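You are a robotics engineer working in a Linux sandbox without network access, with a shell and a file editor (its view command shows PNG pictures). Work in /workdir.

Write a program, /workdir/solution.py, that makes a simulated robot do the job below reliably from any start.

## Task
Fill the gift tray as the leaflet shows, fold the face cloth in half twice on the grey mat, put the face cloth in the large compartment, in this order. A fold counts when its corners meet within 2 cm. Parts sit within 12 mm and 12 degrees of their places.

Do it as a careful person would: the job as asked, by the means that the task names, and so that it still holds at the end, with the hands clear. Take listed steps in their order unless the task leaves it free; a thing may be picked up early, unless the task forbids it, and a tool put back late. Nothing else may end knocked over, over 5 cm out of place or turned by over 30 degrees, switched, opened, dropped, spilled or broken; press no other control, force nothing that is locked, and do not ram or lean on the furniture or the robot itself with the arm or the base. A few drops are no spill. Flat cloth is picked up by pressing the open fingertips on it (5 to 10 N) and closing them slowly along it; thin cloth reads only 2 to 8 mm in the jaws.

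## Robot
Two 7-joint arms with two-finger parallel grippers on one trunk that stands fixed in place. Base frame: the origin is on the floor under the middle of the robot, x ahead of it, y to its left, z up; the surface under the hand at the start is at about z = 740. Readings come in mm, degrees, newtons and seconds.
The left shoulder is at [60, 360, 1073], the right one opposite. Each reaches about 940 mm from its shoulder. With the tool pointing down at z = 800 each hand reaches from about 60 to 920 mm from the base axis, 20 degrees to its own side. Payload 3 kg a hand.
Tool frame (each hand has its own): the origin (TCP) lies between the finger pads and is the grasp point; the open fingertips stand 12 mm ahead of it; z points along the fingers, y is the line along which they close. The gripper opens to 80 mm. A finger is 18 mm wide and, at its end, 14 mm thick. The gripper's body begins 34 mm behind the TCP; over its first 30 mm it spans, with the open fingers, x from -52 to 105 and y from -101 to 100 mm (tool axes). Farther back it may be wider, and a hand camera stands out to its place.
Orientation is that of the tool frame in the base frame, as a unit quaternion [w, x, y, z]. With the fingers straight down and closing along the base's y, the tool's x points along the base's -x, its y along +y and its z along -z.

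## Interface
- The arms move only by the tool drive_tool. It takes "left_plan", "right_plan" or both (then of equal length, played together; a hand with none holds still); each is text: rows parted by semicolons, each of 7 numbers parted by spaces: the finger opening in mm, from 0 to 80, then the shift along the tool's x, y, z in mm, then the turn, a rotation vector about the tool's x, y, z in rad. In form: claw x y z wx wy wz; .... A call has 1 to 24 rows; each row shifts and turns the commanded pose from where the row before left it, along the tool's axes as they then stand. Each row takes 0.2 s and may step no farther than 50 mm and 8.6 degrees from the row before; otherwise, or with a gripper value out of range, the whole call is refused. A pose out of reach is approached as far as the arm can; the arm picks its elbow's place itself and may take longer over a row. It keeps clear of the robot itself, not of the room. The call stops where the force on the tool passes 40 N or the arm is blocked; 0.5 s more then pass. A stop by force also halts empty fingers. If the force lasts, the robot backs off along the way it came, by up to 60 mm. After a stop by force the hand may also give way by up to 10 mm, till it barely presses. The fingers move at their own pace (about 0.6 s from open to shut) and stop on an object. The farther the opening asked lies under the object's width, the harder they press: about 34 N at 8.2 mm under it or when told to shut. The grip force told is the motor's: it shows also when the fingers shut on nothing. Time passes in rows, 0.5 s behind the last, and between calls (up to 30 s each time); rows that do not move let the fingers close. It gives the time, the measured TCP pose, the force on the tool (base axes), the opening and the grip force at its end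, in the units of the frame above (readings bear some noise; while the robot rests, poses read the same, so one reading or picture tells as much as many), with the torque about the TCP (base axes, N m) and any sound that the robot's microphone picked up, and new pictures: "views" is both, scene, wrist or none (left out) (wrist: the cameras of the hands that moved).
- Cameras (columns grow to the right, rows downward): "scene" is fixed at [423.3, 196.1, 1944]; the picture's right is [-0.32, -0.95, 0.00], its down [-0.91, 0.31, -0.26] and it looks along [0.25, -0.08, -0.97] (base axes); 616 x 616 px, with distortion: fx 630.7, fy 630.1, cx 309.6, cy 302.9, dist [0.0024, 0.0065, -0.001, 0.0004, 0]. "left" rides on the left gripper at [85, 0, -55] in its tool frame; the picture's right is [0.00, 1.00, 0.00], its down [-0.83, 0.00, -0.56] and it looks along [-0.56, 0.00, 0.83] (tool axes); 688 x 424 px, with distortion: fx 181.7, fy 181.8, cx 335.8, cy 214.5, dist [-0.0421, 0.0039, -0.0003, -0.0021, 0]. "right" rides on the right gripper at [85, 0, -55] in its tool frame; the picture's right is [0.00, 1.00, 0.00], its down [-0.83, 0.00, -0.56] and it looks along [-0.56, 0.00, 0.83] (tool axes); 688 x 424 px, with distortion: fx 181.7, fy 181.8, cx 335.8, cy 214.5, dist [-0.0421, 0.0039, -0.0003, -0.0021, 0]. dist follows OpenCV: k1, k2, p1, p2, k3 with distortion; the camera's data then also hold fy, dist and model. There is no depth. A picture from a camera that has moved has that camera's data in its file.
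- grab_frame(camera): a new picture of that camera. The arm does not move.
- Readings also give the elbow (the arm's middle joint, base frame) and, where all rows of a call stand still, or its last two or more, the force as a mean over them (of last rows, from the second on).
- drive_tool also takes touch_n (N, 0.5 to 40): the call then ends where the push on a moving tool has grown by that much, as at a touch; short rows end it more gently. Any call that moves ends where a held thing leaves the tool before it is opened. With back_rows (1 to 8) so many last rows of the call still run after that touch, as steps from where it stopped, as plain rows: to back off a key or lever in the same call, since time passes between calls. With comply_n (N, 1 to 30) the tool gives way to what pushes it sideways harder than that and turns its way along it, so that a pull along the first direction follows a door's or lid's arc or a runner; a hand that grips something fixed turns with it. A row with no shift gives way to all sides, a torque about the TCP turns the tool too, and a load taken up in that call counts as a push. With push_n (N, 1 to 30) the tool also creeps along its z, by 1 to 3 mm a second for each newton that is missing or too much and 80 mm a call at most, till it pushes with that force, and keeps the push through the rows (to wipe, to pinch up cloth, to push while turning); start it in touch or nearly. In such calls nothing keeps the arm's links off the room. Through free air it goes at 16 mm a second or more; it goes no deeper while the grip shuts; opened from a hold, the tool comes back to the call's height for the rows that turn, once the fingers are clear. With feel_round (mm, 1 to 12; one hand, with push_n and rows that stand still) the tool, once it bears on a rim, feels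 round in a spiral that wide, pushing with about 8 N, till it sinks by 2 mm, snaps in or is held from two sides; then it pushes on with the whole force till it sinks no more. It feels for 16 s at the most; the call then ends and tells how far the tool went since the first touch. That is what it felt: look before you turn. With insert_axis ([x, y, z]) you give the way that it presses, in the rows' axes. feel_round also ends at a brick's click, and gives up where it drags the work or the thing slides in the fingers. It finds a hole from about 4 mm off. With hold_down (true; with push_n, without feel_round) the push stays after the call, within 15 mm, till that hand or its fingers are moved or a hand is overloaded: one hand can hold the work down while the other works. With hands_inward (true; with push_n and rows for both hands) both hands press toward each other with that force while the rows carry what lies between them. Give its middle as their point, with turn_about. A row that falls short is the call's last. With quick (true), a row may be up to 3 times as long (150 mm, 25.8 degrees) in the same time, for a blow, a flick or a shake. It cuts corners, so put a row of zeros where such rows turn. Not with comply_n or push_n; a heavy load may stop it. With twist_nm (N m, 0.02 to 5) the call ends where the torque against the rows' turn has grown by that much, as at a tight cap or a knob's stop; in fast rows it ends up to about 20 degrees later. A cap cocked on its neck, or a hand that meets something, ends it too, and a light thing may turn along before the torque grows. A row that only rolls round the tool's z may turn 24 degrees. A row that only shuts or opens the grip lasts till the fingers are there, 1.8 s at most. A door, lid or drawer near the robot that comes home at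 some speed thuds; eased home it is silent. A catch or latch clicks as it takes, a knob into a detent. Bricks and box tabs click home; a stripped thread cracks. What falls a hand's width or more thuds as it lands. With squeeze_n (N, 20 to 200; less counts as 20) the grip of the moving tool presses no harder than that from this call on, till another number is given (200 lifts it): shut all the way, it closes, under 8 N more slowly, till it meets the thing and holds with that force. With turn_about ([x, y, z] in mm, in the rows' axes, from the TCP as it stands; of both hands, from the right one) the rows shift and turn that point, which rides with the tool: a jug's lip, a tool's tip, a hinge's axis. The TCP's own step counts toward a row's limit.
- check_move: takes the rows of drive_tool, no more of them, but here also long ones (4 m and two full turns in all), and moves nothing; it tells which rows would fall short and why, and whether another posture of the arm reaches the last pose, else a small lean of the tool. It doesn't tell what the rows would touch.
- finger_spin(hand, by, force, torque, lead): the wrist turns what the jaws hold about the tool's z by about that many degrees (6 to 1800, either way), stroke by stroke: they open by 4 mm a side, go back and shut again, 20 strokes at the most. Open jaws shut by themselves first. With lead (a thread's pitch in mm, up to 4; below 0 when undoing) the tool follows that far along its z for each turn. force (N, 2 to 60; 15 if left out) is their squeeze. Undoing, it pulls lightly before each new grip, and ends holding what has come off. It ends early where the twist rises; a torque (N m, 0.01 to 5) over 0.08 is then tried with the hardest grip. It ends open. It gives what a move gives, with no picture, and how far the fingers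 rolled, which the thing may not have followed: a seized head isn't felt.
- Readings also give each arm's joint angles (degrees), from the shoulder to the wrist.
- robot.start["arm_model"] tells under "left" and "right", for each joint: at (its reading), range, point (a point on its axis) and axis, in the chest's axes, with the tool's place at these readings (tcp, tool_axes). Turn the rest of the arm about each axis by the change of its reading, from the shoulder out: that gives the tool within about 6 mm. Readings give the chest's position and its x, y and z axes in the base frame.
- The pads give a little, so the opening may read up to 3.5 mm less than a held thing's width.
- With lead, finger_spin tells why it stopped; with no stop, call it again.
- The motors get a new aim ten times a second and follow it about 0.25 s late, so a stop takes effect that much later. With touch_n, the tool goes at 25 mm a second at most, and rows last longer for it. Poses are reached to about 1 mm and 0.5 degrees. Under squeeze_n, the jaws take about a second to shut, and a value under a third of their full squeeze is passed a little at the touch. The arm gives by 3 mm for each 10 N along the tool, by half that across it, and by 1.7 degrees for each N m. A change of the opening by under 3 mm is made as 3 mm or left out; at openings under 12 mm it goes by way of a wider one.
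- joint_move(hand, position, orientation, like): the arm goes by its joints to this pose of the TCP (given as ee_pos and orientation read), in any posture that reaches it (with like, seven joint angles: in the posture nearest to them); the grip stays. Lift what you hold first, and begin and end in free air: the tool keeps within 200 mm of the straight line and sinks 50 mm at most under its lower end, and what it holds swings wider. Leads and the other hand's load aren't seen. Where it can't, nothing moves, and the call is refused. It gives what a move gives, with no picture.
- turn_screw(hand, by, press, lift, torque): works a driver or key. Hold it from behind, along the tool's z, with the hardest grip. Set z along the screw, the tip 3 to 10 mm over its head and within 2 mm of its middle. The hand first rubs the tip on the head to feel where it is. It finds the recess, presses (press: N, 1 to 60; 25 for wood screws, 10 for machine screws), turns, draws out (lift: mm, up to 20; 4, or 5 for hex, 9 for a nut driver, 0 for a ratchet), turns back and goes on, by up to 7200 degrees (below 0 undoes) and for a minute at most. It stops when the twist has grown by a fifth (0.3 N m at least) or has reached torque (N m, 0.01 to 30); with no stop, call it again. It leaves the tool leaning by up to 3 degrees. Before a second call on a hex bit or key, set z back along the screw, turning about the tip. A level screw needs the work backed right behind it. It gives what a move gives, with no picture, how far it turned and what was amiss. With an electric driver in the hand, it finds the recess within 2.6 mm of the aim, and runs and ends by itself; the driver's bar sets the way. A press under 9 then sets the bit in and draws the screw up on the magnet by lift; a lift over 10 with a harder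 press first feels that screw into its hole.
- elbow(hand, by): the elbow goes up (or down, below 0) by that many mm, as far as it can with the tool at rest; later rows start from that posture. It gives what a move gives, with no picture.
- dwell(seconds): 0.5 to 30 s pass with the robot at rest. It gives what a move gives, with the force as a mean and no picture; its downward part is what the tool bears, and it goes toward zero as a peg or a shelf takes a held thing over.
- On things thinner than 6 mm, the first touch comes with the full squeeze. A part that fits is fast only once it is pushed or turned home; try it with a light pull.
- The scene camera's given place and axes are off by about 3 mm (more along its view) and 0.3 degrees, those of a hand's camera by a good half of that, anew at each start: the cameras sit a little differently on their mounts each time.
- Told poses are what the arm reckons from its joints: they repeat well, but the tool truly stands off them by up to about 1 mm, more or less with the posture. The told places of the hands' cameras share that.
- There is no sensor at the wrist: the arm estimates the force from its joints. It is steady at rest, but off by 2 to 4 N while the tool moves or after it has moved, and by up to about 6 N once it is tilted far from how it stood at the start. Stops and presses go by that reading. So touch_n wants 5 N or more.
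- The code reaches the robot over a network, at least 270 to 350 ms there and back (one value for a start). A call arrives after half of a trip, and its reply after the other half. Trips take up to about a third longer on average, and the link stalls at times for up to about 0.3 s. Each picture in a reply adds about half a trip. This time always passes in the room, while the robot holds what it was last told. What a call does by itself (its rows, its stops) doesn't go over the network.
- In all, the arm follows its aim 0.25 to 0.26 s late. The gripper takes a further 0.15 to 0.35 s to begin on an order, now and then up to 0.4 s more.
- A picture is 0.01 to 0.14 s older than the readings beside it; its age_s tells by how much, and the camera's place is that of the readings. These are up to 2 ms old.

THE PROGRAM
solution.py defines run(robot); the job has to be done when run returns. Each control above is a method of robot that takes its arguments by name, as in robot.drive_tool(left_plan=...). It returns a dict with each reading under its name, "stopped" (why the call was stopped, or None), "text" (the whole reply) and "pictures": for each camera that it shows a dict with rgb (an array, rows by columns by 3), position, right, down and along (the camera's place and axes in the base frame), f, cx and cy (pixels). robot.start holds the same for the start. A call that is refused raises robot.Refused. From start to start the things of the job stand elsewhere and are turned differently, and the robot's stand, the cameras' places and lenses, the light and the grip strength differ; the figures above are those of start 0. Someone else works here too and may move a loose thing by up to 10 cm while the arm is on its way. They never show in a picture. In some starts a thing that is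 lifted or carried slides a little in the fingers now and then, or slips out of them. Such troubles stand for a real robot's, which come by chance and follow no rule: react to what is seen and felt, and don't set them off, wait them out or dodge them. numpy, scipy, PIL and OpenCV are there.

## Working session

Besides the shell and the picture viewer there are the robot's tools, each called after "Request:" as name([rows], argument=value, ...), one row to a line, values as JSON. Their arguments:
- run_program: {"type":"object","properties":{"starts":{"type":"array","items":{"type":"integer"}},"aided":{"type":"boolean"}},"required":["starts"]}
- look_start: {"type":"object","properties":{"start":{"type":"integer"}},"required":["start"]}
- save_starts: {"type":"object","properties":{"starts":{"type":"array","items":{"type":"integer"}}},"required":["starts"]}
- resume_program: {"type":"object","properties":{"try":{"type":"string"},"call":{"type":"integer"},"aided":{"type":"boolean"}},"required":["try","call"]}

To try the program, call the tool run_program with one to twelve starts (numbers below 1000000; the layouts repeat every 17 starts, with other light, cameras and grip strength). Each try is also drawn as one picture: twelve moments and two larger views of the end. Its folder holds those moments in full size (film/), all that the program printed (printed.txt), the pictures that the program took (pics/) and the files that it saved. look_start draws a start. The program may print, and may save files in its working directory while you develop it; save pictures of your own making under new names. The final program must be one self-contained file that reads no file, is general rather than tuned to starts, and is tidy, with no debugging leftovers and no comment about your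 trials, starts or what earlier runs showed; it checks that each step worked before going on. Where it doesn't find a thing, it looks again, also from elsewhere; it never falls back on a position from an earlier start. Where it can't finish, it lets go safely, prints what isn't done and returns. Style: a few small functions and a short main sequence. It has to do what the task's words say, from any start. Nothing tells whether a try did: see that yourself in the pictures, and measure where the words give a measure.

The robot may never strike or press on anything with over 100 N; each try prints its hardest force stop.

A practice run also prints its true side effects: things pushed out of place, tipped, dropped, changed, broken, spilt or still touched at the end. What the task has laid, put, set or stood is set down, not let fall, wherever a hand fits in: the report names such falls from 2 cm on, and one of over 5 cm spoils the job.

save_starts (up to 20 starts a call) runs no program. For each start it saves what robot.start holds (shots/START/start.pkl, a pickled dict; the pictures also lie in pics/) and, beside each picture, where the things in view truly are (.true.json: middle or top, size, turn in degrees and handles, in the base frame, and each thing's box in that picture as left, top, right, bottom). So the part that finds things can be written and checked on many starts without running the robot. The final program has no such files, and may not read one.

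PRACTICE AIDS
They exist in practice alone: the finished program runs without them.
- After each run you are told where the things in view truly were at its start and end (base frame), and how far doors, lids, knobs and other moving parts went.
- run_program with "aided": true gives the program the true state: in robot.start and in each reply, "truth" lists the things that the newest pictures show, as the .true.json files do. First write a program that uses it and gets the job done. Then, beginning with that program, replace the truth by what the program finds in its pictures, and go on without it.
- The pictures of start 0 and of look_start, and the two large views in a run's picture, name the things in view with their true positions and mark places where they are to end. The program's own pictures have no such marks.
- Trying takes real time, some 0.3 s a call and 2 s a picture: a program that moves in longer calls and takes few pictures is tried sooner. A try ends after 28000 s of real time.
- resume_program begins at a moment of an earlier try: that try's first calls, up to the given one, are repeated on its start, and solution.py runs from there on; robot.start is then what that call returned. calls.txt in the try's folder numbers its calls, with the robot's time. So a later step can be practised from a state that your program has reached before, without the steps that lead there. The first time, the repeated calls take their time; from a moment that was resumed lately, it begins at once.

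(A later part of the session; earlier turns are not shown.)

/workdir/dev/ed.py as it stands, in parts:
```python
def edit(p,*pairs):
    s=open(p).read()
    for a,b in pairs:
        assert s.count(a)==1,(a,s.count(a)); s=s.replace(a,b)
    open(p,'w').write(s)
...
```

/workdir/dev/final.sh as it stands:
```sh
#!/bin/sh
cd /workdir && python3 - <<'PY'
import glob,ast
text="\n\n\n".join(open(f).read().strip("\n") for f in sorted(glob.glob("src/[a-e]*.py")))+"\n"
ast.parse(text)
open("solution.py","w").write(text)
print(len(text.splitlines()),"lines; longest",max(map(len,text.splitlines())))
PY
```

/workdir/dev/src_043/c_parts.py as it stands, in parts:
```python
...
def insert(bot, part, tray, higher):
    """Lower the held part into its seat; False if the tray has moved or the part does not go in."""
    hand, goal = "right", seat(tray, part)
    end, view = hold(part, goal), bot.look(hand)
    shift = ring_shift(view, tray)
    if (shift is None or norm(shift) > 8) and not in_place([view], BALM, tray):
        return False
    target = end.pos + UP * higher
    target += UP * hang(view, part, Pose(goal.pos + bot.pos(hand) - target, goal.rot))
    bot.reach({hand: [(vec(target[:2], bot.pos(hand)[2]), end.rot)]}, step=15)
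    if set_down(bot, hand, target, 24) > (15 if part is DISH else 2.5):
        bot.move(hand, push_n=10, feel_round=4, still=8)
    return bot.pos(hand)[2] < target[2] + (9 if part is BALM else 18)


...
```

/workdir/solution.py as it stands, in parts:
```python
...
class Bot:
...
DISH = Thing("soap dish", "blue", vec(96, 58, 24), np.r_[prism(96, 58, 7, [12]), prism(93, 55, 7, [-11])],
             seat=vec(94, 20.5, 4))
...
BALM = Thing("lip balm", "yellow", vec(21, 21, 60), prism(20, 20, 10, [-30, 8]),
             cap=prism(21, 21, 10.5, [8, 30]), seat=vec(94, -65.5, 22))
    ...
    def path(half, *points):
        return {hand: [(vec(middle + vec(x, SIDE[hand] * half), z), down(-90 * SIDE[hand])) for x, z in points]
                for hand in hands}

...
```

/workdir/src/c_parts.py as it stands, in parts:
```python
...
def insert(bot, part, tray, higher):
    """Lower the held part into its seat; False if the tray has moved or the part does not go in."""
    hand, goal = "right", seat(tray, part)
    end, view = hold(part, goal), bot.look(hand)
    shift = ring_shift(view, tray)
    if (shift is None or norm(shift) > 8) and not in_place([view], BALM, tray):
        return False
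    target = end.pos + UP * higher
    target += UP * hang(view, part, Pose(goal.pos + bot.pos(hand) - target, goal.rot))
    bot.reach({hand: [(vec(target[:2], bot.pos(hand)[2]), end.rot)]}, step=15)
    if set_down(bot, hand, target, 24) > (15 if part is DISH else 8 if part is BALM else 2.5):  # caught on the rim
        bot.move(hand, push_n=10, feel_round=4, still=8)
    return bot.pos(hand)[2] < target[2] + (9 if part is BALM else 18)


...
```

```bash
cd /workdir && grep -n "15 if part is DISH" src/c_parts.py; cat > /tmp/e.py <<'EOF'
import sys; sys.path.insert(0,'dev')
from ed import *
edit('src/c_parts.py',('(15 if part is DISH else 2.5):','(15 if part is DISH else 8 if part is BALM else 2.5):  # caught on the rim'))
EOF
python3 /tmp/e.py; sh dev/final.sh && python3 dev/unused.py && cp solution.py dev/final_045.py && rm -rf dev/src_045 && cp -r src dev/src_045; grep -n "open(\|truth\|TRUTH\|imwrite\|pickle" solution.py; grep -n "#" solution.py | cut -c1-150
```

```text
269:    if set_down(bot, hand, target, 24) > (15 if part is DISH else 2.5):
1159 lines; longest 120
undefined []
807:def share_open(outline):
988:        corners, tips, share = oblong(outline), find_corners(outline, differ), share_open(outline)
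17:CLEAR_ROWS = 250  # the fingers show below this row of a wrist picture
19:# Hue from, hue to, saturation from, to, and brightness from, to, against the white table.
36:# ---------------------------------------------------------------- geometry
98:# ---------------------------------------------------------------- robot
143:        self.mount = {hand: np.zeros(3) for hand in SIDE}  # how far each camera sits from its told place
244:# ---------------------------------------------------------------- finding rigid things
253:# hull: the coloured body; cap: a white piece that may hide some of it; seat: its place in the tray.
465:# ---------------------------------------------------------------- gripping parts
640:# ---------------------------------------------------------------- filling the tray
665:    if set_down(bot, hand, target, 24) > (15 if part is DISH else 8 if part is BALM else 2.5):  # caught on the rim
688:    if part is BALM:  # its ring hides too much to locate it, but its body shows in the hole from all sides
736:            if hand == "right" and alone and tilt(pose) < 25:  # with nothing to lean on, it stands level
748:# ---------------------------------------------------------------- seeing the cloth
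751:COMPARTMENT = vec(-47, 0, -8)  # the middle of its floor in the tray
875:# ---------------------------------------------------------------- handling the cloth
993:        if pulled:  # drawing the near corners to their places takes the ripples out
997:        doubled = 0.4 < share < min(0.86, before + 0.08)  # a bite at the rim would take both layers again
1118:# ---------------------------------------------------------------- the job
```

Request:
run_program(starts=[408,410,411,412,413,415,417,419,421,422,423,424])

```text
start 408: the program ran to its end; ended at 808 s after 360 calls; force stops 0; side effects: none; picture: runs/045_start408/film.png
truly, at the start (base frame, mm): soap dish middle [870.0, 426.0, 752.0], turned -58.0 degrees; gift soap middle [736.0, 364.0, 752.0], turned -3.0 degrees; lip balm stick middle [582.0, 407.0, 770.0], turned -60.0 degrees; face cloth middle [677.0, 124.0, 764.0], its own corners [[686.0, 186.0, 746.0], [627.0, 113.0, 745.0], [721.0, -12.0, 745.0], [746.0, 189.0, 745.0]], 32% lying open; grey mat top [705.0, 90.0, 742.0], turned -90.0 degrees; large compartment top [628.0, -225.0, 746.0], turned -90.0 degrees; gift tray middle [675.0, -225.0, 754.0], turned -90.0 degrees; thumb nut middle [545.0, 695.0, 748.0], turned -90.0 degrees; brown mailer left inner wall middle [630.0, -454.0, 741.0], turned to -0.0 degrees (shut 90.0, open 0.0); brown mailer left wall top middle [630.0, -485.0, 741.0], turned to -0.0 degrees (shut 90.0, open 0.0); side wall middle [627.0, 532.0, 768.0], turned -90.0 degrees
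truly, at the end (base frame, mm): soap dish middle [771.0, -206.0, 758.0], turned -91.0 degrees; gift soap middle [770.0, -207.0, 774.0], turned -90.0 degrees; lip balm stick middle [769.0, -291.0, 776.0], turned -66.0 degrees; face cloth middle [629.0, -231.0, 759.0], its own corners [[560.0, -175.0, 749.0], [563.0, -171.0, 754.0], [564.0, -166.0, 760.0], [560.0, -181.0, 771.0]], 26% lying open; grey mat top [705.0, 90.0, 742.0], turned -90.0 degrees; large compartment top [628.0, -225.0, 746.0], turned -90.0 degrees; side wall middle [627.0, 532.0, 768.0], turned -90.0 degrees; side wall middle [672.0, 532.0, 768.0], turned -90.0 degrees; brown mailer left wall top middle [630.0, -485.0, 741.0], turned to -0.0 degrees (shut 90.0, open 0.0); brown mailer left inner wall middle [630.0, -454.0, 741.0], turned to -0.0 degrees (shut 90.0, open 0.0); long divider middle [717.0, 532.0, 768.0], turned -90.0 degrees; brown mailer left outer wall middle [630.0, -517.0, 741.0], turned to -0.0 degrees (shut 90.0, open 0.0); brown mailer left front ear middle [550.0, -528.0, 741.0], turned to -0.0 degrees (shut 90.0, open 0.0); board holder middle [695.0, 532.0, 749.0], turned -90.0 degrees; long divider middle [762.0, 532.0, 768.0], turned -90.0 degrees; brown mailer left back ear middle [709.0, -528.0, 741.0], turned to 0.0 degrees (shut 90.0, open 0.0)
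truly, parts that move: brown mailer left inner wall turns from 90 (shut) to 0 (open) degrees: -0 at the start, -0 to -0 on the way, -0 at the end; brown mailer left wall top turns from 90 (shut) to 0 (open) degrees: -0 at the start, -0 to -0 on the way, -0 at the end; brown mailer left front ear turns from 90 (shut) to 0 (open) degrees: -0 at the start, -0 to -0 on the way, -0 at the end; brown mailer left back ear turns from 90 (shut) to 0 (open) degrees: 0 at the start, 0 to 0 on the way, 0 at the end; brown mailer left lid wing turns from 90 (shut) to 0 (open) degrees: 0 at the start, 0 to 0 on the way, 0 at the end; brown mailer left outer wall turns from 90 (shut) to 0 (open) degrees: -0 at the start, -0 to -0 on the way, -0 at the end; brown mailer front wall turns from 90 (shut) to 0 (open) degrees: 0 at the start, 0 to 0 on the way, 0 at the end; brown mailer back wall turns from 90 (shut) to 0 (open) degrees: -0 at the start, -0 to -0 on the way, -0 at the end
Looking again: the hand did not get to the soap dish
Done.

start 410: the program ran to its end; ended at 942 s after 416 calls; force stops 0; side effects: none; picture: runs/045_start410/film.png
truly, at the start (base frame, mm): soap dish middle [806.0, 407.0, 752.0], turned -154.0 degrees; gift soap middle [502.0, 398.0, 752.0], turned 93.0 degrees; lip balm stick middle [610.0, 352.0, 770.0], turned -97.0 degrees; face cloth middle [652.0, 39.0, 764.0], its own corners [[669.0, 112.0, 749.0], [605.0, 48.0, 745.0], [676.0, -91.0, 745.0], [729.0, 98.0, 745.0]], 31% lying open; grey mat top [655.0, 90.0, 742.0], turned -90.0 degrees; large compartment top [578.0, -225.0, 746.0], turned -90.0 degrees; gift tray middle [625.0, -225.0, 754.0], turned -90.0 degrees; side wall middle [577.0, 532.0, 768.0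], turned -90.0 degrees; side wall middle [622.0, 532.0, 768.0], turned -90.0 degrees; long divider middle [667.0, 532.0, 768.0], turned -90.0 degrees; board holder middle [645.0, 532.0, 749.0], turned -90.0 degrees; long divider middle [712.0, 532.0, 768.0], turned -90.0 degrees; brown mailer left inner wall middle [580.0, -454.0, 741.0], turned to -0.0 degrees (shut 90.0, open 0.0); thumb nut middle [495.0, 695.0, 748.0], turned -90.0 degrees
truly, at the end (base frame, mm): soap dish middle [719.0, -204.0, 758.0], turned -90.0 degrees; gift soap middle [720.0, -203.0, 774.0], turned 90.0 degrees; lip balm stick middle [719.0, -291.0, 776.0], turned -96.0 degrees; face cloth middle [583.0, -231.0, 758.0], its own corners [[528.0, -167.0, 749.0], [525.0, -158.0, 754.0], [524.0, -158.0, 759.0], [523.0, -168.0, 773.0]], 26% lying open; grey mat top [655.0, 90.0, 742.0], turned -90.0 degrees; large compartment top [578.0, -225.0, 746.0], turned -90.0 degrees; side wall middle [622.0, 532.0, 768.0], turned -90.0 degrees; side wall middle [577.0, 532.0, 768.0], turned -90.0 degrees; long divider middle [667.0, 532.0, 768.0], turned -90.0 degrees; long divider middle [712.0, 532.0, 768.0], turned -90.0 degrees; brown mailer left inner wall middle [580.0, -454.0, 741.0], turned to -0.0 degrees (shut 90.0, open 0.0); brown mailer left wall top middle [580.0, -485.0, 741.0], turned to -0.0 degrees (shut 90.0, open 0.0); board holder middle [645.0, 532.0, 749.0], turned -90.0 degrees; brown mailer left outer wall middle [580.0, -517.0, 741.0], turned to -0.0 degrees (shut 90.0, open 0.0); brown mailer left back ear middle [659.0, -528.0, 741.0], turned to 0.0 degrees (shut 90.0, open 0.0); brown mailer left front ear middle [500.0, -528.0, 741.0], turned to -0.0 degrees (shut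 90.0, open 0.0)
truly, parts that move: brown mailer left inner wall turns from 90 (shut) to 0 (open) degrees: -0 at the start, -0 to -0 on the way, -0 at the end; brown mailer left wall top turns from 90 (shut) to 0 (open) degrees: -0 at the start, -0 to -0 on the way, -0 at the end; brown mailer left outer wall turns from 90 (shut) to 0 (open) degrees: -0 at the start, -0 to -0 on the way, -0 at the end; brown mailer left front ear turns from 90 (shut) to 0 (open) degrees: -0 at the start, -0 to -0 on the way, -0 at the end; brown mailer left back ear turns from 90 (shut) to 0 (open) degrees: 0 at the start, 0 to 0 on the way, 0 at the end; brown mailer left lid wing turns from 90 (shut) to 0 (open) degrees: 0 at the start, 0 to 0 on the way, 0 at the end; brown mailer back wall turns from 90 (shut) to 0 (open) degrees: -0 at the start, -0 to -0 on the way, -0 at the end; brown mailer front wall turns from 90 (shut) to 0 (open) degrees: 0 at the start, 0 to 0 on the way, 0 at the end
Looking again: the gift soap is not in the fingers
Done.

start 411: the program ran to its end; ended at 856 s after 379 calls; force stops 0; side effects: none; picture: runs/045_start411/film.png
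truly, at the start (base frame, mm): soap dish middle [930.0, 214.0, 752.0], turned 33.0 degrees; gift soap middle [511.0, 251.0, 752.0], turned -73.0 degrees; lip balm stick middle [644.0, 275.0, 770.0], turned 88.0 degrees; face cloth middle [663.0, -52.0, 764.0], its own corners [[683.0, 19.0, 749.0], [615.0, -43.0, 745.0], [661.0, -184.0, 745.0], [742.0, 0.0, 749.0]], 31% lying open; grey mat top [655.0, -10.0, 742.0], turned -90.0 degrees; large compartment top [578.0, -325.0, 746.0], turned -90.0 degrees; gift tray middle [625.0, -325.0, 754.0], turned -90.0 degrees; side wall middle [622.0, 432.0, 768.0], turned -90.0 degrees; side wall middle [577.0, 432.0, 768.0], turned -90.0 degrees; long divider middle [667.0, 432.0, 768.0], turned -90.0 degrees; long divider middle [712.0, 432.0, 768.0], turned -90.0 degrees; board holder middle [645.0, 432.0, 749.0], turned -90.0 degrees; gift tray leaflet middle [946.0, -125.0, 873.0], turned -91.0 degrees
truly, at the end (base frame, mm): soap dish middle [718.0, -306.0, 758.0], turned -90.0 degrees; gift soap middle [719.0, -305.0, 774.0], turned -90.0 degrees; lip balm stick middle [720.0, -391.0, 776.0], turned 88.0 degrees; face cloth middle [581.0, -333.0, 759.0], its own corners [[515.0, -274.0, 749.0], [520.0, -269.0, 754.0], [520.0, -262.0, 760.0], [515.0, -277.0, 773.0]], 26% lying open; grey mat top [655.0, -10.0, 742.0], turned -90.0 degrees; large compartment top [578.0, -325.0, 746.0], turned -90.0 degrees; side wall middle [622.0, 432.0, 768.0], turned -90.0 degrees; side wall middle [577.0, 432.0, 768.0], turned -90.0 degrees; long divider middle [667.0, 432.0, 768.0], turned -90.0 degrees; long divider middle [712.0, 432.0, 768.0], turned -90.0 degrees; board holder middle [645.0, 432.0, 749.0], turned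 -90.0 degrees; brown mailer left inner wall middle [580.0, -554.0, 741.0], turned to -0.0 degrees (shut 90.0, open 0.0); brown mailer left wall top middle [580.0, -585.0, 741.0], turned to -0.0 degrees (shut 90.0, open 0.0); gift tray middle [625.0, -325.0, 754.0], turned -90.0 degrees; brown mailer left outer wall middle [580.0, -617.0, 741.0], turned to -0.0 degrees (shut 90.0, open 0.0); thumb nut middle [495.0, 595.0, 748.0], turned -90.0 degrees
truly, parts that move: brown mailer left inner wall turns from 90 (shut) to 0 (open) degrees: -0 at the start, -0 to -0 on the way, -0 at the end; brown mailer left wall top turns from 90 (shut) to 0 (open) degrees: -0 at the start, -0 to -0 on the way, -0 at the end; brown mailer left back ear turns from 90 (shut) to 0 (open) degrees: 0 at the start, 0 to 0 on the way, 0 at the end; brown mailer left lid wing turns from 90 (shut) to 0 (open) degrees: 0 at the start, 0 to 0 on the way, 0 at the end; brown mailer left outer wall turns from 90 (shut) to 0 (open) degrees: -0 at the start, -0 to -0 on the way, -0 at the end; brown mailer left front ear turns from 90 (shut) to 0 (open) degrees: -0 at the start, -0 to -0 on the way, -0 at the end; brown mailer back wall turns from 90 (shut) to 0 (open) degrees: -0 at the start, -0 to -0 on the way, -0 at the end; brown mailer lid turns from 90 (shut) to 0 (open) degrees: -0 at the start, -0 to -0 on the way, -0 at the end
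Looking again: stopped in row 5 (right hand): the held thing left the tool; the commanded pose is now the measured one
Done.

start 412: the program ran to its end; ended at 914 s after 387 calls; force stops 0; side effects: none; picture: runs/045_start412/film.png
truly, at the start (base frame, mm): soap dish middle [788.0, 217.0, 752.0], turned -8.0 degrees; gift soap middle [633.0, 234.0, 752.0], turned 96.0 degrees; lip balm stick middle [593.0, 310.0, 770.0], turned 96.0 degrees; face cloth middle [763.0, 12.0, 763.0], its own corners [[795.0, 73.0, 748.0], [708.0, 30.0, 745.0], [721.0, -113.0, 745.0], [853.0, 44.0, 747.0]], 32% lying open; grey mat top [705.0, -10.0, 742.0], turned -90.0 degrees; large compartment top [628.0, -325.0, 746.0], turned -90.0 degrees; side wall middle [627.0, 432.0, 768.0], turned -90.0 degrees; side wall middle [672.0, 432.0, 768.0], turned -90.0 degrees; long divider middle [717.0, 432.0, 768.0], turned -90.0 degrees; board holder middle [695.0, 432.0, 749.0], turned -90.0 degrees; long divider middle [762.0, 432.0, 768.0], turned -90.0 degrees; gift tray middle [675.0, -325.0, 754.0], turned -90.0 degrees; thumb nut middle [545.0, 595.0, 748.0], turned -90.0 degrees
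truly, at the end (base frame, mm): soap dish middle [768.0, -305.0, 758.0], turned -90.0 degrees; gift soap middle [770.0, -305.0, 774.0], turned 90.0 degrees; lip balm stick middle [769.0, -390.0, 776.0], turned 96.0 degrees; face cloth middle [633.0, -331.0, 759.0], its own corners [[570.0, -269.0, 749.0], [577.0, -260.0, 754.0], [574.0, -259.0, 761.0], [574.0, -270.0, 772.0]], 26% lying open; grey mat top [705.0, -10.0, 742.0], turned -90.0 degrees; large compartment top [628.0, -325.0, 746.0], turned -90.0 degrees; side wall middle [627.0, 432.0, 768.0], turned -90.0 degrees; side wall middle [672.0, 432.0, 768.0], turned -90.0 degrees; long divider middle [717.0, 432.0, 768.0], turned -90.0 degrees; board holder middle [695.0, 432.0, 749.0], turned -90.0 degrees; brown mailer left inner wall middle [630.0, -554.0, 741.0], turned to -0.0 degrees (shut 90.0, open 0.0); long divider middle [762.0, 432.0, 768.0], turned -90.0 degrees; brown mailer left wall top middle [630.0, -585.0, 741.0], turned to -0.0 degrees (shut 90.0, open 0.0); thumb nut middle [545.0, 595.0, 748.0], turned -90.0 degrees; brown mailer left outer wall middle [630.0, -617.0, 741.0], turned to -0.0 degrees (shut 90.0, open 0.0); gift tray middle [675.0, -325.0, 754.0], turned -90.0 degrees
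truly, parts that move: brown mailer left inner wall turns from 90 (shut) to 0 (open) degrees: -0 at the start, -0 to -0 on the way, -0 at the end; brown mailer left wall top turns from 90 (shut) to 0 (open) degrees: -0 at the start, -0 to -0 on the way, -0 at the end; brown mailer left back ear turns from 90 (shut) to 0 (open) degrees: 0 at the start, 0 to 0 on the way, 0 at the end; brown mailer left lid wing turns from 90 (shut) to 0 (open) degrees: 0 at the start, 0 to 0 on the way, 0 at the end; brown mailer left outer wall turns from 90 (shut) to 0 (open) degrees: -0 at the start, -0 to -0 on the way, -0 at the end; brown mailer left front ear turns from 90 (shut) to 0 (open) degrees: -0 at the start, -0 to -0 on the way, -0 at the end; brown mailer back wall turns from 90 (shut) to 0 (open) degrees: -0 at the start, -0 to -0 on the way, -0 at the end; brown mailer lid turns from 90 (shut) to 0 (open) degrees: -0 at the start, -0 to -0 on the way, -0 at the end
Looking again: the soap dish is not in the fingers
Done.

start 413: the program ran to its end; ended at 919 s after 397 calls; force stops 0; side effects: none; picture: runs/045_start413/film.png
truly, at the start (base frame, mm): soap dish middle [756.0, 278.0, 752.0], turned -27.0 degrees; gift soap middle [552.0, 339.0, 752.0], turned -72.0 degrees; lip balm stick middle [653.0, 291.0, 770.0], turned 4.0 degrees; face cloth middle [719.0, 53.0, 763.0], its own corners [[731.0, 113.0, 749.0], [664.0, 43.0, 745.0], [739.0, -88.0, 745.0], [775.0, 110.0, 745.0]], 32% lying open; grey mat top [705.0, 40.0, 742.0], turned -90.0 degrees; large compartment top [628.0, -275.0, 746.0], turned -90.0 degrees; gift tray middle [675.0, -275.0, 754.0], turned -90.0 degrees; side wall middle [627.0, 482.0, 768.0],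 turned -90.0 degrees; side wall middle [672.0, 482.0, 768.0], turned -90.0 degrees; long divider middle [717.0, 482.0, 768.0], turned -90.0 degrees
truly, at the end (base frame, mm): soap dish middle [767.0, -256.0, 758.0], turned -90.0 degrees; gift soap middle [767.0, -255.0, 774.0], turned -90.0 degrees; lip balm stick middle [769.0, -340.0, 776.0], turned 4.0 degrees; face cloth middle [631.0, -279.0, 759.0], its own corners [[574.0, -213.0, 754.0], [573.0, -216.0, 749.0], [562.0, -219.0, 770.0], [572.0, -205.0, 767.0]], 27% lying open; grey mat top [705.0, 40.0, 742.0], turned -90.0 degrees; large compartment top [628.0, -275.0, 746.0], turned -90.0 degrees; side wall middle [627.0, 482.0, 768.0], turned -90.0 degrees; side wall middle [672.0, 482.0, 768.0], turned -90.0 degrees; long divider middle [717.0, 482.0, 768.0], turned -90.0 degrees; brown mailer left inner wall middle [630.0, -504.0, 741.0], turned to -0.0 degrees (shut 90.0, open 0.0); brown mailer left wall top middle [630.0, -535.0, 741.0], turned to -0.0 degrees (shut 90.0, open 0.0); board holder middle [695.0, 482.0, 749.0], turned -90.0 degrees; long divider middle [762.0, 482.0, 768.0], turned -90.0 degrees; brown mailer left outer wall middle [630.0, -567.0, 741.0], turned to -0.0 degrees (shut 90.0, open 0.0); brown mailer left front ear middle [550.0, -578.0, 741.0], turned to -0.0 degrees (shut 90.0, open 0.0); brown mailer left back ear middle [709.0, -578.0, 741.0], turned to 0.0 degrees (shut 90.0, open 0.0)
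truly, parts that move: brown mailer left inner wall turns from 90 (shut) to 0 (open) degrees: -0 at the start, -0 to -0 on the way, -0 at the end; brown mailer left wall top turns from 90 (shut) to 0 (open) degrees: -0 at the start, -0 to -0 on the way, -0 at the end; brown mailer left outer wall turns from 90 (shut) to 0 (open) degrees: -0 at the start, -0 to -0 on the way, -0 at the end; brown mailer left back ear turns from 90 (shut) to 0 (open) degrees: 0 at the start, 0 to 0 on the way, 0 at the end; brown mailer left lid wing turns from 90 (shut) to 0 (open) degrees: 0 at the start, 0 to 0 on the way, 0 at the end; brown mailer left front ear turns from 90 (shut) to 0 (open) degrees: -0 at the start, -0 to -0 on the way, -0 at the end; brown mailer front wall turns from 90 (shut) to 0 (open) degrees: 0 at the start, 0 to 0 on the way, 0 at the end; brown mailer back wall turns from 90 (shut) to 0 (open) degrees: -0 at the start, -0 to -0 on the way, -0 at the end
Looking again: the gift soap is not in the fingers
Done.

start 415: the program ran to its end; ended at 751 s after 331 calls; force stops 0; side effects: none; picture: runs/045_start415/film.png
truly, at the start (base frame, mm): soap dish middle [516.0, 263.0, 752.0], turned 1.0 degrees; gift soap middle [621.0, 237.0, 752.0], turned 162.0 degrees; lip balm stick middle [639.0, 296.0, 770.0], turned -176.0 degrees; face cloth middle [709.0, 44.0, 764.0], its own corners [[749.0, 108.0, 748.0], [661.0, 67.0, 745.0], [653.0, -75.0, 745.0], [804.0, 64.0, 747.0]], 32% lying open; grey mat top [655.0, -10.0, 742.0], turned -90.0 degrees; large compartment top [578.0, -325.0, 746.0], turned -90.0 degrees; gift tray middle [625.0, -325.0, 754.0], turned -90.0 degrees; side wall middle [577.0, 432.0, 768.0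], turned -90.0 degrees; side wall middle [622.0, 432.0, 768.0], turned -90.0 degrees; long divider middle [667.0, 432.0, 768.0], turned -90.0 degrees; board holder middle [645.0, 432.0, 749.0], turned -90.0 degrees; long divider middle [712.0, 432.0, 768.0], turned -90.0 degrees; brown mailer left inner wall middle [580.0, -554.0, 741.0], turned to -0.0 degrees (shut 90.0, open 0.0); gift tray leaflet middle [939.0, -94.0, 873.0], turned -92.0 degrees; brown mailer left wall top middle [580.0, -585.0, 741.0], turned to -0.0 degrees (shut 90.0, open 0.0)
truly, at the end (base frame, mm): soap dish middle [720.0, -307.0, 758.0], turned -90.0 degrees; gift soap middle [719.0, -305.0, 774.0], turned 90.0 degrees; lip balm stick middle [719.0, -390.0, 776.0], turned -176.0 degrees; face cloth middle [580.0, -333.0, 759.0], its own corners [[513.0, -274.0, 749.0], [516.0, -272.0, 754.0], [516.0, -265.0, 760.0], [513.0, -279.0, 773.0]], 26% lying open; grey mat top [655.0, -10.0, 742.0], turned -90.0 degrees; large compartment top [578.0, -325.0, 746.0], turned -90.0 degrees; side wall middle [622.0, 432.0, 768.0], turned -90.0 degrees; side wall middle [577.0, 432.0, 768.0], turned -90.0 degrees; long divider middle [667.0, 432.0, 768.0], turned -90.0 degrees; long divider middle [712.0, 432.0, 768.0], turned -90.0 degrees; board holder middle [645.0, 432.0, 749.0], turned -90.0 degrees; brown mailer left inner wall middle [580.0, -554.0, 741.0], turned to -0.0 degrees (shut 90.0, open 0.0); brown mailer left wall top middle [580.0, -585.0, 741.0], turned to -0.0 degrees (shut 90.0, open 0.0); gift tray middle [625.0, -325.0, 754.0], turned -90.0 degrees; brown mailer left outer wall middle [580.0, -617.0, 741.0], turned to -0.0 degrees (shut 90.0, open 0.0); thumb nut middle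 [495.0, 595.0, 748.0], turned -90.0 degrees
truly, parts that move: brown mailer left inner wall turns from 90 (shut) to 0 (open) degrees: -0 at the start, -0 to -0 on the way, -0 at the end; brown mailer left wall top turns from 90 (shut) to 0 (open) degrees: -0 at the start, -0 to -0 on the way, -0 at the end; brown mailer left back ear turns from 90 (shut) to 0 (open) degrees: 0 at the start, 0 to 0 on the way, 0 at the end; brown mailer left lid wing turns from 90 (shut) to 0 (open) degrees: 0 at the start, 0 to 0 on the way, 0 at the end; brown mailer left outer wall turns from 90 (shut) to 0 (open) degrees: -0 at the start, -0 to -0 on the way, -0 at the end; brown mailer left front ear turns from 90 (shut) to 0 (open) degrees: -0 at the start, -0 to -0 on the way, -0 at the end; brown mailer back wall turns from 90 (shut) to 0 (open) degrees: -0 at the start, -0 to -0 on the way, -0 at the end; brown mailer lid turns from 90 (shut) to 0 (open) degrees: -0 at the start, -0 to -0 on the way, -0 at the end
Done.

start 417: the program ran to its end; ended at 800 s after 342 calls; force stops 0; side effects: none; picture: runs/045_start417/film.png
truly, at the start (base frame, mm): soap dish middle [642.0, 260.0, 752.0], turned -4.0 degrees; gift soap middle [519.0, 240.0, 752.0], turned -32.0 degrees; lip balm stick middle [733.0, 293.0, 770.0], turned -12.0 degrees; face cloth middle [731.0, -50.0, 764.0], its own corners [[748.0, 23.0, 747.0], [680.0, -42.0, 745.0], [737.0, -186.0, 745.0], [813.0, 3.0, 746.0]], 33% lying open; grey mat top [655.0, -10.0, 742.0], turned -90.0 degrees; large compartment top [578.0, -325.0, 746.0], turned -90.0 degrees; gift tray middle [625.0, -325.0, 754.0], turned -90.0 degrees; side wall middle [577.0, 432.0, 768.0], turned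 -90.0 degrees; side wall middle [622.0, 432.0, 768.0], turned -90.0 degrees; long divider middle [667.0, 432.0, 768.0], turned -90.0 degrees; board holder middle [645.0, 432.0, 749.0], turned -90.0 degrees; long divider middle [712.0, 432.0, 768.0], turned -90.0 degrees
truly, at the end (base frame, mm): soap dish middle [719.0, -307.0, 758.0], turned -90.0 degrees; gift soap middle [720.0, -304.0, 774.0], turned -90.0 degrees; lip balm stick middle [719.0, -392.0, 776.0], turned -6.0 degrees; face cloth middle [583.0, -330.0, 759.0], its own corners [[519.0, -268.0, 749.0], [520.0, -266.0, 754.0], [524.0, -257.0, 761.0], [520.0, -273.0, 774.0]], 26% lying open; grey mat top [655.0, -10.0, 742.0], turned -90.0 degrees; large compartment top [578.0, -325.0, 746.0], turned -90.0 degrees; side wall middle [622.0, 432.0, 768.0], turned -90.0 degrees; side wall middle [577.0, 432.0, 768.0], turned -90.0 degrees; long divider middle [667.0, 432.0, 768.0], turned -90.0 degrees; long divider middle [712.0, 432.0, 768.0], turned -90.0 degrees; board holder middle [645.0, 432.0, 749.0], turned -90.0 degrees; brown mailer left inner wall middle [580.0, -554.0, 741.0], turned to -0.0 degrees (shut 90.0, open 0.0); brown mailer left wall top middle [580.0, -585.0, 741.0], turned to -0.0 degrees (shut 90.0, open 0.0); gift tray middle [625.0, -325.0, 754.0], turned -90.0 degrees; brown mailer left outer wall middle [580.0, -617.0, 741.0], turned to -0.0 degrees (shut 90.0, open 0.0); thumb nut middle [495.0, 595.0, 748.0], turned -90.0 degrees
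truly, parts that move: brown mailer left inner wall turns from 90 (shut) to 0 (open) degrees: -0 at the start, -0 to -0 on the way, -0 at the end; brown mailer left wall top turns from 90 (shut) to 0 (open) degrees: -0 at the start, -0 to -0 on the way, -0 at the end; brown mailer left back ear turns from 90 (shut) to 0 (open) degrees: 0 at the start, 0 to 0 on the way, 0 at the end; brown mailer left lid wing turns from 90 (shut) to 0 (open) degrees: 0 at the start, 0 to 0 on the way, 0 at the end; brown mailer left outer wall turns from 90 (shut) to 0 (open) degrees: -0 at the start, -0 to -0 on the way, -0 at the end; brown mailer left front ear turns from 90 (shut) to 0 (open) degrees: -0 at the start, -0 to -0 on the way, -0 at the end; brown mailer back wall turns from 90 (shut) to 0 (open) degrees: -0 at the start, -0 to -0 on the way, -0 at the end; brown mailer tuck flap turns from 90 (shut) to 0 (open) degrees: -0 at the start, -0 to -0 on the way, -0 at the end
Done.

start 419: the program ran to its end; ended at 778 s after 347 calls; force stops 0; side effects: none; picture: runs/045_start419/film.png
truly, at the start (base frame, mm): soap dish middle [849.0, 265.0, 752.0], turned 28.0 degrees; gift soap middle [501.0, 356.0, 752.0], turned -27.0 degrees; lip balm stick middle [601.0, 242.0, 770.0], turned 153.0 degrees; face cloth middle [642.0, -7.0, 764.0], its own corners [[631.0, 67.0, 748.0], [588.0, -22.0, 745.0], [681.0, -135.0, 745.0], [700.0, 70.0, 747.0]], 32% lying open; grey mat top [655.0, -10.0, 742.0], turned -90.0 degrees; large compartment top [578.0, -325.0, 746.0], turned -90.0 degrees; side wall middle [577.0, 432.0, 768.0], turned -90.0 degrees; side wall middle [622.0, 432.0, 768.0], turned -90.0 degrees; long divider middle [667.0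, 432.0, 768.0], turned -90.0 degrees; gift tray middle [625.0, -325.0, 754.0], turned -90.0 degrees; board holder middle [645.0, 432.0, 749.0], turned -90.0 degrees; long divider middle [712.0, 432.0, 768.0], turned -90.0 degrees; brown mailer left inner wall middle [580.0, -554.0, 741.0], turned to -0.0 degrees (shut 90.0, open 0.0); thumb nut middle [495.0, 595.0, 748.0], turned -90.0 degrees; brown mailer left wall top middle [580.0, -585.0, 741.0], turned to -0.0 degrees (shut 90.0, open 0.0); gift tray leaflet middle [949.0, -85.0, 873.0], turned -90.0 degrees
truly, at the end (base frame, mm): soap dish middle [719.0, -304.0, 758.0], turned -90.0 degrees; gift soap middle [719.0, -304.0, 774.0], turned -90.0 degrees; lip balm stick middle [719.0, -391.0, 776.0], turned 153.0 degrees; face cloth middle [581.0, -334.0, 759.0], its own corners [[521.0, -266.0, 756.0], [518.0, -265.0, 764.0], [513.0, -279.0, 773.0], [519.0, -269.0, 750.0]], 26% lying open; grey mat top [655.0, -10.0, 742.0], turned -90.0 degrees; large compartment top [578.0, -325.0, 746.0], turned -90.0 degrees; side wall middle [622.0, 432.0, 768.0], turned -90.0 degrees; side wall middle [577.0, 432.0, 768.0], turned -90.0 degrees; long divider middle [667.0, 432.0, 768.0], turned -90.0 degrees; long divider middle [712.0, 432.0, 768.0], turned -90.0 degrees; board holder middle [645.0, 432.0, 749.0], turned -90.0 degrees; brown mailer left inner wall middle [580.0, -554.0, 741.0], turned to -0.0 degrees (shut 90.0, open 0.0); brown mailer left wall top middle [580.0, -585.0, 741.0], turned to -0.0 degrees (shut 90.0, open 0.0); gift tray middle [625.0, -325.0, 754.0], turned -90.0 degrees; brown mailer left outer wall middle [580.0, -617.0, 741.0], turned to -0.0 degrees (shut 90.0, open 0.0); thumb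 nut middle [495.0, 595.0, 748.0], turned -90.0 degrees
truly, parts that move: brown mailer left inner wall turns from 90 (shut) to 0 (open) degrees: -0 at the start, -0 to -0 on the way, -0 at the end; brown mailer left wall top turns from 90 (shut) to 0 (open) degrees: -0 at the start, -0 to -0 on the way, -0 at the end; brown mailer left back ear turns from 90 (shut) to 0 (open) degrees: 0 at the start, 0 to 0 on the way, 0 at the end; brown mailer left lid wing turns from 90 (shut) to 0 (open) degrees: 0 at the start, 0 to 0 on the way, 0 at the end; brown mailer left outer wall turns from 90 (shut) to 0 (open) degrees: -0 at the start, -0 to -0 on the way, -0 at the end; brown mailer left front ear turns from 90 (shut) to 0 (open) degrees: -0 at the start, -0 to -0 on the way, -0 at the end; brown mailer back wall turns from 90 (shut) to 0 (open) degrees: -0 at the start, -0 to -0 on the way, -0 at the end; brown mailer lid turns from 90 (shut) to 0 (open) degrees: -0 at the start, -0 to -0 on the way, -0 at the end
Done.

start 421: the program ran to its end; ended at 839 s after 366 calls; force stops 0; side effects: none; picture: runs/045_start421/film.png
truly, at the start (base frame, mm): soap dish middle [631.0, 288.0, 752.0], turned -62.0 degrees; gift soap middle [486.0, 344.0, 752.0], turned -122.0 degrees; lip balm stick middle [753.0, 263.0, 770.0], turned -114.0 degrees; face cloth middle [648.0, 11.0, 764.0], its own corners [[644.0, 82.0, 747.0], [595.0, -4.0, 745.0], [683.0, -117.0, 745.0], [712.0, 82.0, 747.0]], 31% lying open; grey mat top [655.0, 40.0, 742.0], turned -90.0 degrees; large compartment top [578.0, -275.0, 746.0], turned -90.0 degrees; gift tray middle [625.0, -275.0, 754.0], turned -90.0 degrees; brown mailer left inner wall middle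 [580.0, -504.0, 741.0], turned to -0.0 degrees (shut 90.0, open 0.0); side wall middle [577.0, 482.0, 768.0], turned -90.0 degrees; side wall middle [622.0, 482.0, 768.0], turned -90.0 degrees; brown mailer left wall top middle [580.0, -535.0, 741.0], turned to -0.0 degrees (shut 90.0, open 0.0); long divider middle [667.0, 482.0, 768.0], turned -90.0 degrees; board holder middle [645.0, 482.0, 749.0], turned -90.0 degrees; brown mailer left outer wall middle [580.0, -567.0, 741.0], turned to -0.0 degrees (shut 90.0, open 0.0); brown mailer left front ear middle [500.0, -578.0, 741.0], turned to -0.0 degrees (shut 90.0, open 0.0); long divider middle [712.0, 482.0, 768.0], turned -90.0 degrees
truly, at the end (base frame, mm): soap dish middle [718.0, -256.0, 758.0], turned -90.0 degrees; gift soap middle [720.0, -255.0, 774.0], turned -90.0 degrees; lip balm stick middle [720.0, -342.0, 776.0], turned -106.0 degrees; face cloth middle [579.0, -282.0, 758.0], its own corners [[517.0, -220.0, 749.0], [516.0, -226.0, 772.0], [513.0, -222.0, 764.0], [520.0, -209.0, 757.0]], 26% lying open; grey mat top [655.0, 40.0, 742.0], turned -90.0 degrees; large compartment top [578.0, -275.0, 746.0], turned -90.0 degrees; side wall middle [622.0, 482.0, 768.0], turned -90.0 degrees; side wall middle [577.0, 482.0, 768.0], turned -90.0 degrees; long divider middle [667.0, 482.0, 768.0], turned -90.0 degrees; long divider middle [712.0, 482.0, 768.0], turned -90.0 degrees; board holder middle [645.0, 482.0, 749.0], turned -90.0 degrees; brown mailer left inner wall middle [580.0, -504.0, 741.0], turned to -0.0 degrees (shut 90.0, open 0.0); brown mailer left wall top middle [580.0, -535.0, 741.0], turned to -0.0 degrees (shut 90.0, open 0.0); brown mailer left outer wall middle [580.0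, -567.0, 741.0], turned to -0.0 degrees (shut 90.0, open 0.0); brown mailer left back ear middle [659.0, -578.0, 741.0], turned to 0.0 degrees (shut 90.0, open 0.0); brown mailer left front ear middle [500.0, -578.0, 741.0], turned to -0.0 degrees (shut 90.0, open 0.0)
truly, parts that move: brown mailer left inner wall turns from 90 (shut) to 0 (open) degrees: -0 at the start, -0 to -0 on the way, -0 at the end; brown mailer left wall top turns from 90 (shut) to 0 (open) degrees: -0 at the start, -0 to -0 on the way, -0 at the end; brown mailer left outer wall turns from 90 (shut) to 0 (open) degrees: -0 at the start, -0 to -0 on the way, -0 at the end; brown mailer left front ear turns from 90 (shut) to 0 (open) degrees: -0 at the start, -0 to -0 on the way, -0 at the end; brown mailer left back ear turns from 90 (shut) to 0 (open) degrees: 0 at the start, 0 to 0 on the way, 0 at the end; brown mailer left lid wing turns from 90 (shut) to 0 (open) degrees: 0 at the start, 0 to 0 on the way, 0 at the end; brown mailer back wall turns from 90 (shut) to 0 (open) degrees: -0 at the start, -0 to -0 on the way, -0 at the end; brown mailer front wall turns from 90 (shut) to 0 (open) degrees: 0 at the start, 0 to 0 on the way, 0 at the end
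Done.

start 422: the program ran to its end; ended at 770 s after 342 calls; force stops 0; side effects: none; picture: runs/045_start422/film.png
truly, at the start (base frame, mm): soap dish middle [763.0, 302.0, 752.0], turned -177.0 degrees; gift soap middle [527.0, 364.0, 752.0], turned 163.0 degrees; lip balm stick middle [610.0, 268.0, 770.0], turned 166.0 degrees; face cloth middle [690.0, 43.0, 764.0], its own corners [[711.0, 112.0, 750.0], [642.0, 53.0, 745.0], [693.0, -93.0, 745.0], [765.0, 100.0, 746.0]], 32% lying open; grey mat top [705.0, 40.0, 742.0], turned -90.0 degrees; large compartment top [628.0, -275.0, 746.0], turned -90.0 degrees; gift tray middle [675.0, -275.0, 754.0], turned -90.0 degrees; side wall middle [627.0, 482.0, 768.0], turned -90.0 degrees; side wall middle [672.0, 482.0, 768.0], turned -90.0 degrees; long divider middle [717.0, 482.0, 768.0], turned -90.0 degrees; board holder middle [695.0, 482.0, 749.0], turned -90.0 degrees; long divider middle [762.0, 482.0, 768.0], turned -90.0 degrees; gift tray leaflet middle [999.0, -35.0, 873.0], turned -90.0 degrees; thumb nut middle [545.0, 645.0, 748.0], turned -90.0 degrees; brown mailer left inner wall middle [630.0, -504.0, 741.0], turned to -0.0 degrees (shut 90.0, open 0.0)
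truly, at the end (base frame, mm): soap dish middle [770.0, -256.0, 758.0], turned 90.0 degrees; gift soap middle [770.0, -254.0, 774.0], turned 90.0 degrees; lip balm stick middle [769.0, -341.0, 776.0], turned 165.0 degrees; face cloth middle [630.0, -282.0, 759.0], its own corners [[563.0, -220.0, 749.0], [566.0, -219.0, 754.0], [567.0, -217.0, 760.0], [559.0, -232.0, 774.0]], 27% lying open; grey mat top [705.0, 40.0, 742.0], turned -90.0 degrees; large compartment top [628.0, -275.0, 746.0], turned -90.0 degrees; side wall middle [627.0, 482.0, 768.0], turned -90.0 degrees; side wall middle [672.0, 482.0, 768.0], turned -90.0 degrees; long divider middle [717.0, 482.0, 768.0], turned -90.0 degrees; brown mailer left inner wall middle [630.0, -504.0, 741.0], turned to -0.0 degrees (shut 90.0, open 0.0); brown mailer left wall top middle [630.0, -535.0, 741.0], turned to -0.0 degrees (shut 90.0, open 0.0); board holder middle [695.0, 482.0, 749.0], turned -90.0 degrees; long divider middle [762.0, 482.0, 768.0], turned -90.0 degrees; brown mailer left outer wall middle [630.0, -567.0, 741.0], turned to -0.0 degrees (shut 90.0, open 0.0); brown mailer left front ear middle [550.0, -578.0, 741.0], turned to -0.0 degrees (shut 90.0, open 0.0); brown mailer left back ear middle [709.0, -578.0, 741.0], turned to 0.0 degrees (shut 90.0, open 0.0)
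truly, parts that move: brown mailer left inner wall turns from 90 (shut) to 0 (open) degrees: -0 at the start, -0 to -0 on the way, -0 at the end; brown mailer left wall top turns from 90 (shut) to 0 (open) degrees: -0 at the start, -0 to -0 on the way, -0 at the end; brown mailer left outer wall turns from 90 (shut) to 0 (open) degrees: -0 at the start, -0 to -0 on the way, -0 at the end; brown mailer left back ear turns from 90 (shut) to 0 (open) degrees: 0 at the start, 0 to 0 on the way, 0 at the end; brown mailer left lid wing turns from 90 (shut) to 0 (open) degrees: 0 at the start, 0 to 0 on the way, 0 at the end; brown mailer left front ear turns from 90 (shut) to 0 (open) degrees: -0 at the start, -0 to -0 on the way, -0 at the end; brown mailer front wall turns from 90 (shut) to 0 (open) degrees: 0 at the start, 0 to 0 on the way, 0 at the end; brown mailer back wall turns from 90 (shut) to 0 (open) degrees: -0 at the start, -0 to -0 on the way, -0 at the end
Done.

start 423: the program ran to its end; ended at 772 s after 347 calls; force stops 0; side effects: none; picture: runs/045_start423/film.png
truly, at the start (base frame, mm): soap dish middle [679.0, 305.0, 752.0], turned -142.0 degrees; gift soap middle [551.0, 291.0, 752.0], turned -106.0 degrees; lip balm stick middle [935.0, 211.0, 770.0], turned 36.0 degrees; face cloth middle [687.0, 95.0, 764.0], its own corners [[714.0, 154.0, 746.0], [633.0, 110.0, 745.0], [655.0, -39.0, 745.0], [758.0, 121.0, 745.0]], 31% lying open; grey mat top [655.0, 40.0, 742.0], turned -90.0 degrees; large compartment top [578.0, -275.0, 746.0], turned -90.0 degrees; gift tray middle [625.0, -275.0, 754.0], turned -90.0 degrees; side wall middle [577.0, 482.0, 768.0], turned -90.0 degrees; side wall middle [622.0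, 482.0, 768.0], turned -90.0 degrees; long divider middle [667.0, 482.0, 768.0], turned -90.0 degrees; board holder middle [645.0, 482.0, 749.0], turned -90.0 degrees; long divider middle [712.0, 482.0, 768.0], turned -90.0 degrees; brown mailer left inner wall middle [580.0, -504.0, 741.0], turned to -0.0 degrees (shut 90.0, open 0.0); brown mailer left wall top middle [580.0, -535.0, 741.0], turned to -0.0 degrees (shut 90.0, open 0.0); thumb nut middle [495.0, 645.0, 748.0], turned -90.0 degrees
truly, at the end (base frame, mm): soap dish middle [718.0, -255.0, 758.0], turned -90.0 degrees; gift soap middle [718.0, -256.0, 774.0], turned -89.0 degrees; lip balm stick middle [719.0, -340.0, 776.0], turned 36.0 degrees; face cloth middle [580.0, -282.0, 760.0], its own corners [[515.0, -224.0, 749.0], [519.0, -220.0, 753.0], [519.0, -211.0, 758.0], [515.0, -224.0, 773.0]], 25% lying open; grey mat top [655.0, 40.0, 742.0], turned -90.0 degrees; large compartment top [578.0, -275.0, 746.0], turned -90.0 degrees; side wall middle [622.0, 482.0, 768.0], turned -90.0 degrees; side wall middle [577.0, 482.0, 768.0], turned -90.0 degrees; long divider middle [667.0, 482.0, 768.0], turned -90.0 degrees; long divider middle [712.0, 482.0, 768.0], turned -90.0 degrees; board holder middle [645.0, 482.0, 749.0], turned -90.0 degrees; brown mailer left inner wall middle [580.0, -504.0, 741.0], turned to -0.0 degrees (shut 90.0, open 0.0); brown mailer left wall top middle [580.0, -535.0, 741.0], turned to -0.0 degrees (shut 90.0, open 0.0); brown mailer left outer wall middle [580.0, -567.0, 741.0], turned to -0.0 degrees (shut 90.0, open 0.0); brown mailer left back ear middle [659.0, -578.0, 741.0], turned to 0.0 degrees (shut 90.0, open 0.0); brown mailer left front ear middle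 [500.0, -578.0, 741.0], turned to -0.0 degrees (shut 90.0, open 0.0)
truly, parts that move: brown mailer left inner wall turns from 90 (shut) to 0 (open) degrees: -0 at the start, -0 to -0 on the way, -0 at the end; brown mailer left wall top turns from 90 (shut) to 0 (open) degrees: -0 at the start, -0 to -0 on the way, -0 at the end; brown mailer left outer wall turns from 90 (shut) to 0 (open) degrees: -0 at the start, -0 to -0 on the way, -0 at the end; brown mailer left back ear turns from 90 (shut) to 0 (open) degrees: 0 at the start, 0 to 0 on the way, 0 at the end; brown mailer left lid wing turns from 90 (shut) to 0 (open) degrees: 0 at the start, 0 to 0 on the way, 0 at the end; brown mailer left front ear turns from 90 (shut) to 0 (open) degrees: -0 at the start, -0 to -0 on the way, -0 at the end; brown mailer back wall turns from 90 (shut) to 0 (open) degrees: -0 at the start, -0 to -0 on the way, -0 at the end; brown mailer front wall turns from 90 (shut) to 0 (open) degrees: 0 at the start, 0 to 0 on the way, 0 at the end
Done.

start 424: the program ran to its end; ended at 785 s after 344 calls; force stops 0; side effects: none; picture: runs/045_start424/film.png
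truly, at the start (base frame, mm): soap dish middle [588.0, 214.0, 753.0], turned 143.0 degrees; gift soap middle [763.0, 243.0, 752.0], turned -22.0 degrees; lip balm stick middle [498.0, 297.0, 770.0], turned -23.0 degrees; face cloth middle [698.0, -2.0, 763.0], its own corners [[718.0, 62.0, 747.0], [642.0, 5.0, 745.0], [700.0, -137.0, 745.0], [776.0, 52.0, 746.0]], 32% lying open; grey mat top [655.0, -10.0, 742.0], turned -90.0 degrees; large compartment top [578.0, -325.0, 746.0], turned -90.0 degrees; gift tray middle [625.0, -325.0, 754.0], turned -90.0 degrees; side wall middle [577.0, 432.0, 768.0], turned -90.0 degrees; side wall middle [622.0, 432.0, 768.0], turned -90.0 degrees; long divider middle [667.0, 432.0, 768.0], turned -90.0 degrees; brown mailer left inner wall middle [580.0, -554.0, 741.0], turned to -0.0 degrees (shut 90.0, open 0.0); board holder middle [645.0, 432.0, 749.0], turned -90.0 degrees; long divider middle [712.0, 432.0, 768.0], turned -90.0 degrees
truly, at the end (base frame, mm): soap dish middle [718.0, -306.0, 758.0], turned 89.0 degrees; gift soap middle [718.0, -308.0, 774.0], turned -90.0 degrees; lip balm stick middle [719.0, -391.0, 776.0], turned -24.0 degrees; face cloth middle [580.0, -332.0, 759.0], its own corners [[515.0, -272.0, 749.0], [520.0, -268.0, 753.0], [518.0, -261.0, 759.0], [514.0, -277.0, 773.0]], 26% lying open; grey mat top [655.0, -10.0, 742.0], turned -90.0 degrees; large compartment top [578.0, -325.0, 746.0], turned -90.0 degrees; side wall middle [622.0, 432.0, 768.0], turned -90.0 degrees; side wall middle [577.0, 432.0, 768.0], turned -90.0 degrees; long divider middle [667.0, 432.0, 768.0], turned -90.0 degrees; long divider middle [712.0, 432.0, 768.0], turned -90.0 degrees; board holder middle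 [645.0, 432.0, 749.0], turned -90.0 degrees; brown mailer left inner wall middle [580.0, -554.0, 741.0], turned to -0.0 degrees (shut 90.0, open 0.0); brown mailer left wall top middle [580.0, -585.0, 741.0], turned to -0.0 degrees (shut 90.0, open 0.0); gift tray middle [625.0, -325.0, 754.0], turned -90.0 degrees; brown mailer left outer wall middle [580.0, -617.0, 741.0], turned to -0.0 degrees (shut 90.0, open 0.0); thumb nut middle [495.0, 595.0, 748.0], turned -90.0 degrees
truly, parts that move: brown mailer left inner wall turns from 90 (shut) to 0 (open) degrees: -0 at the start, -0 to -0 on the way, -0 at the end; brown mailer left wall top turns from 90 (shut) to 0 (open) degrees: -0 at the start, -0 to -0 on the way, -0 at the end; brown mailer left back ear turns from 90 (shut) to 0 (open) degrees: 0 at the start, 0 to 0 on the way, 0 at the end; brown mailer left lid wing turns from 90 (shut) to 0 (open) degrees: 0 at the start, 0 to 0 on the way, 0 at the end; brown mailer left outer wall turns from 90 (shut) to 0 (open) degrees: -0 at the start, -0 to -0 on the way, -0 at the end; brown mailer left front ear turns from 90 (shut) to 0 (open) degrees: -0 at the start, -0 to -0 on the way, -0 at the end; brown mailer back wall turns from 90 (shut) to 0 (open) degrees: -0 at the start, -0 to -0 on the way, -0 at the end; brown mailer lid turns from 90 (shut) to 0 (open) degrees: -0 at the start, -0 to -0 on the way, -0 at the end
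Done.
```

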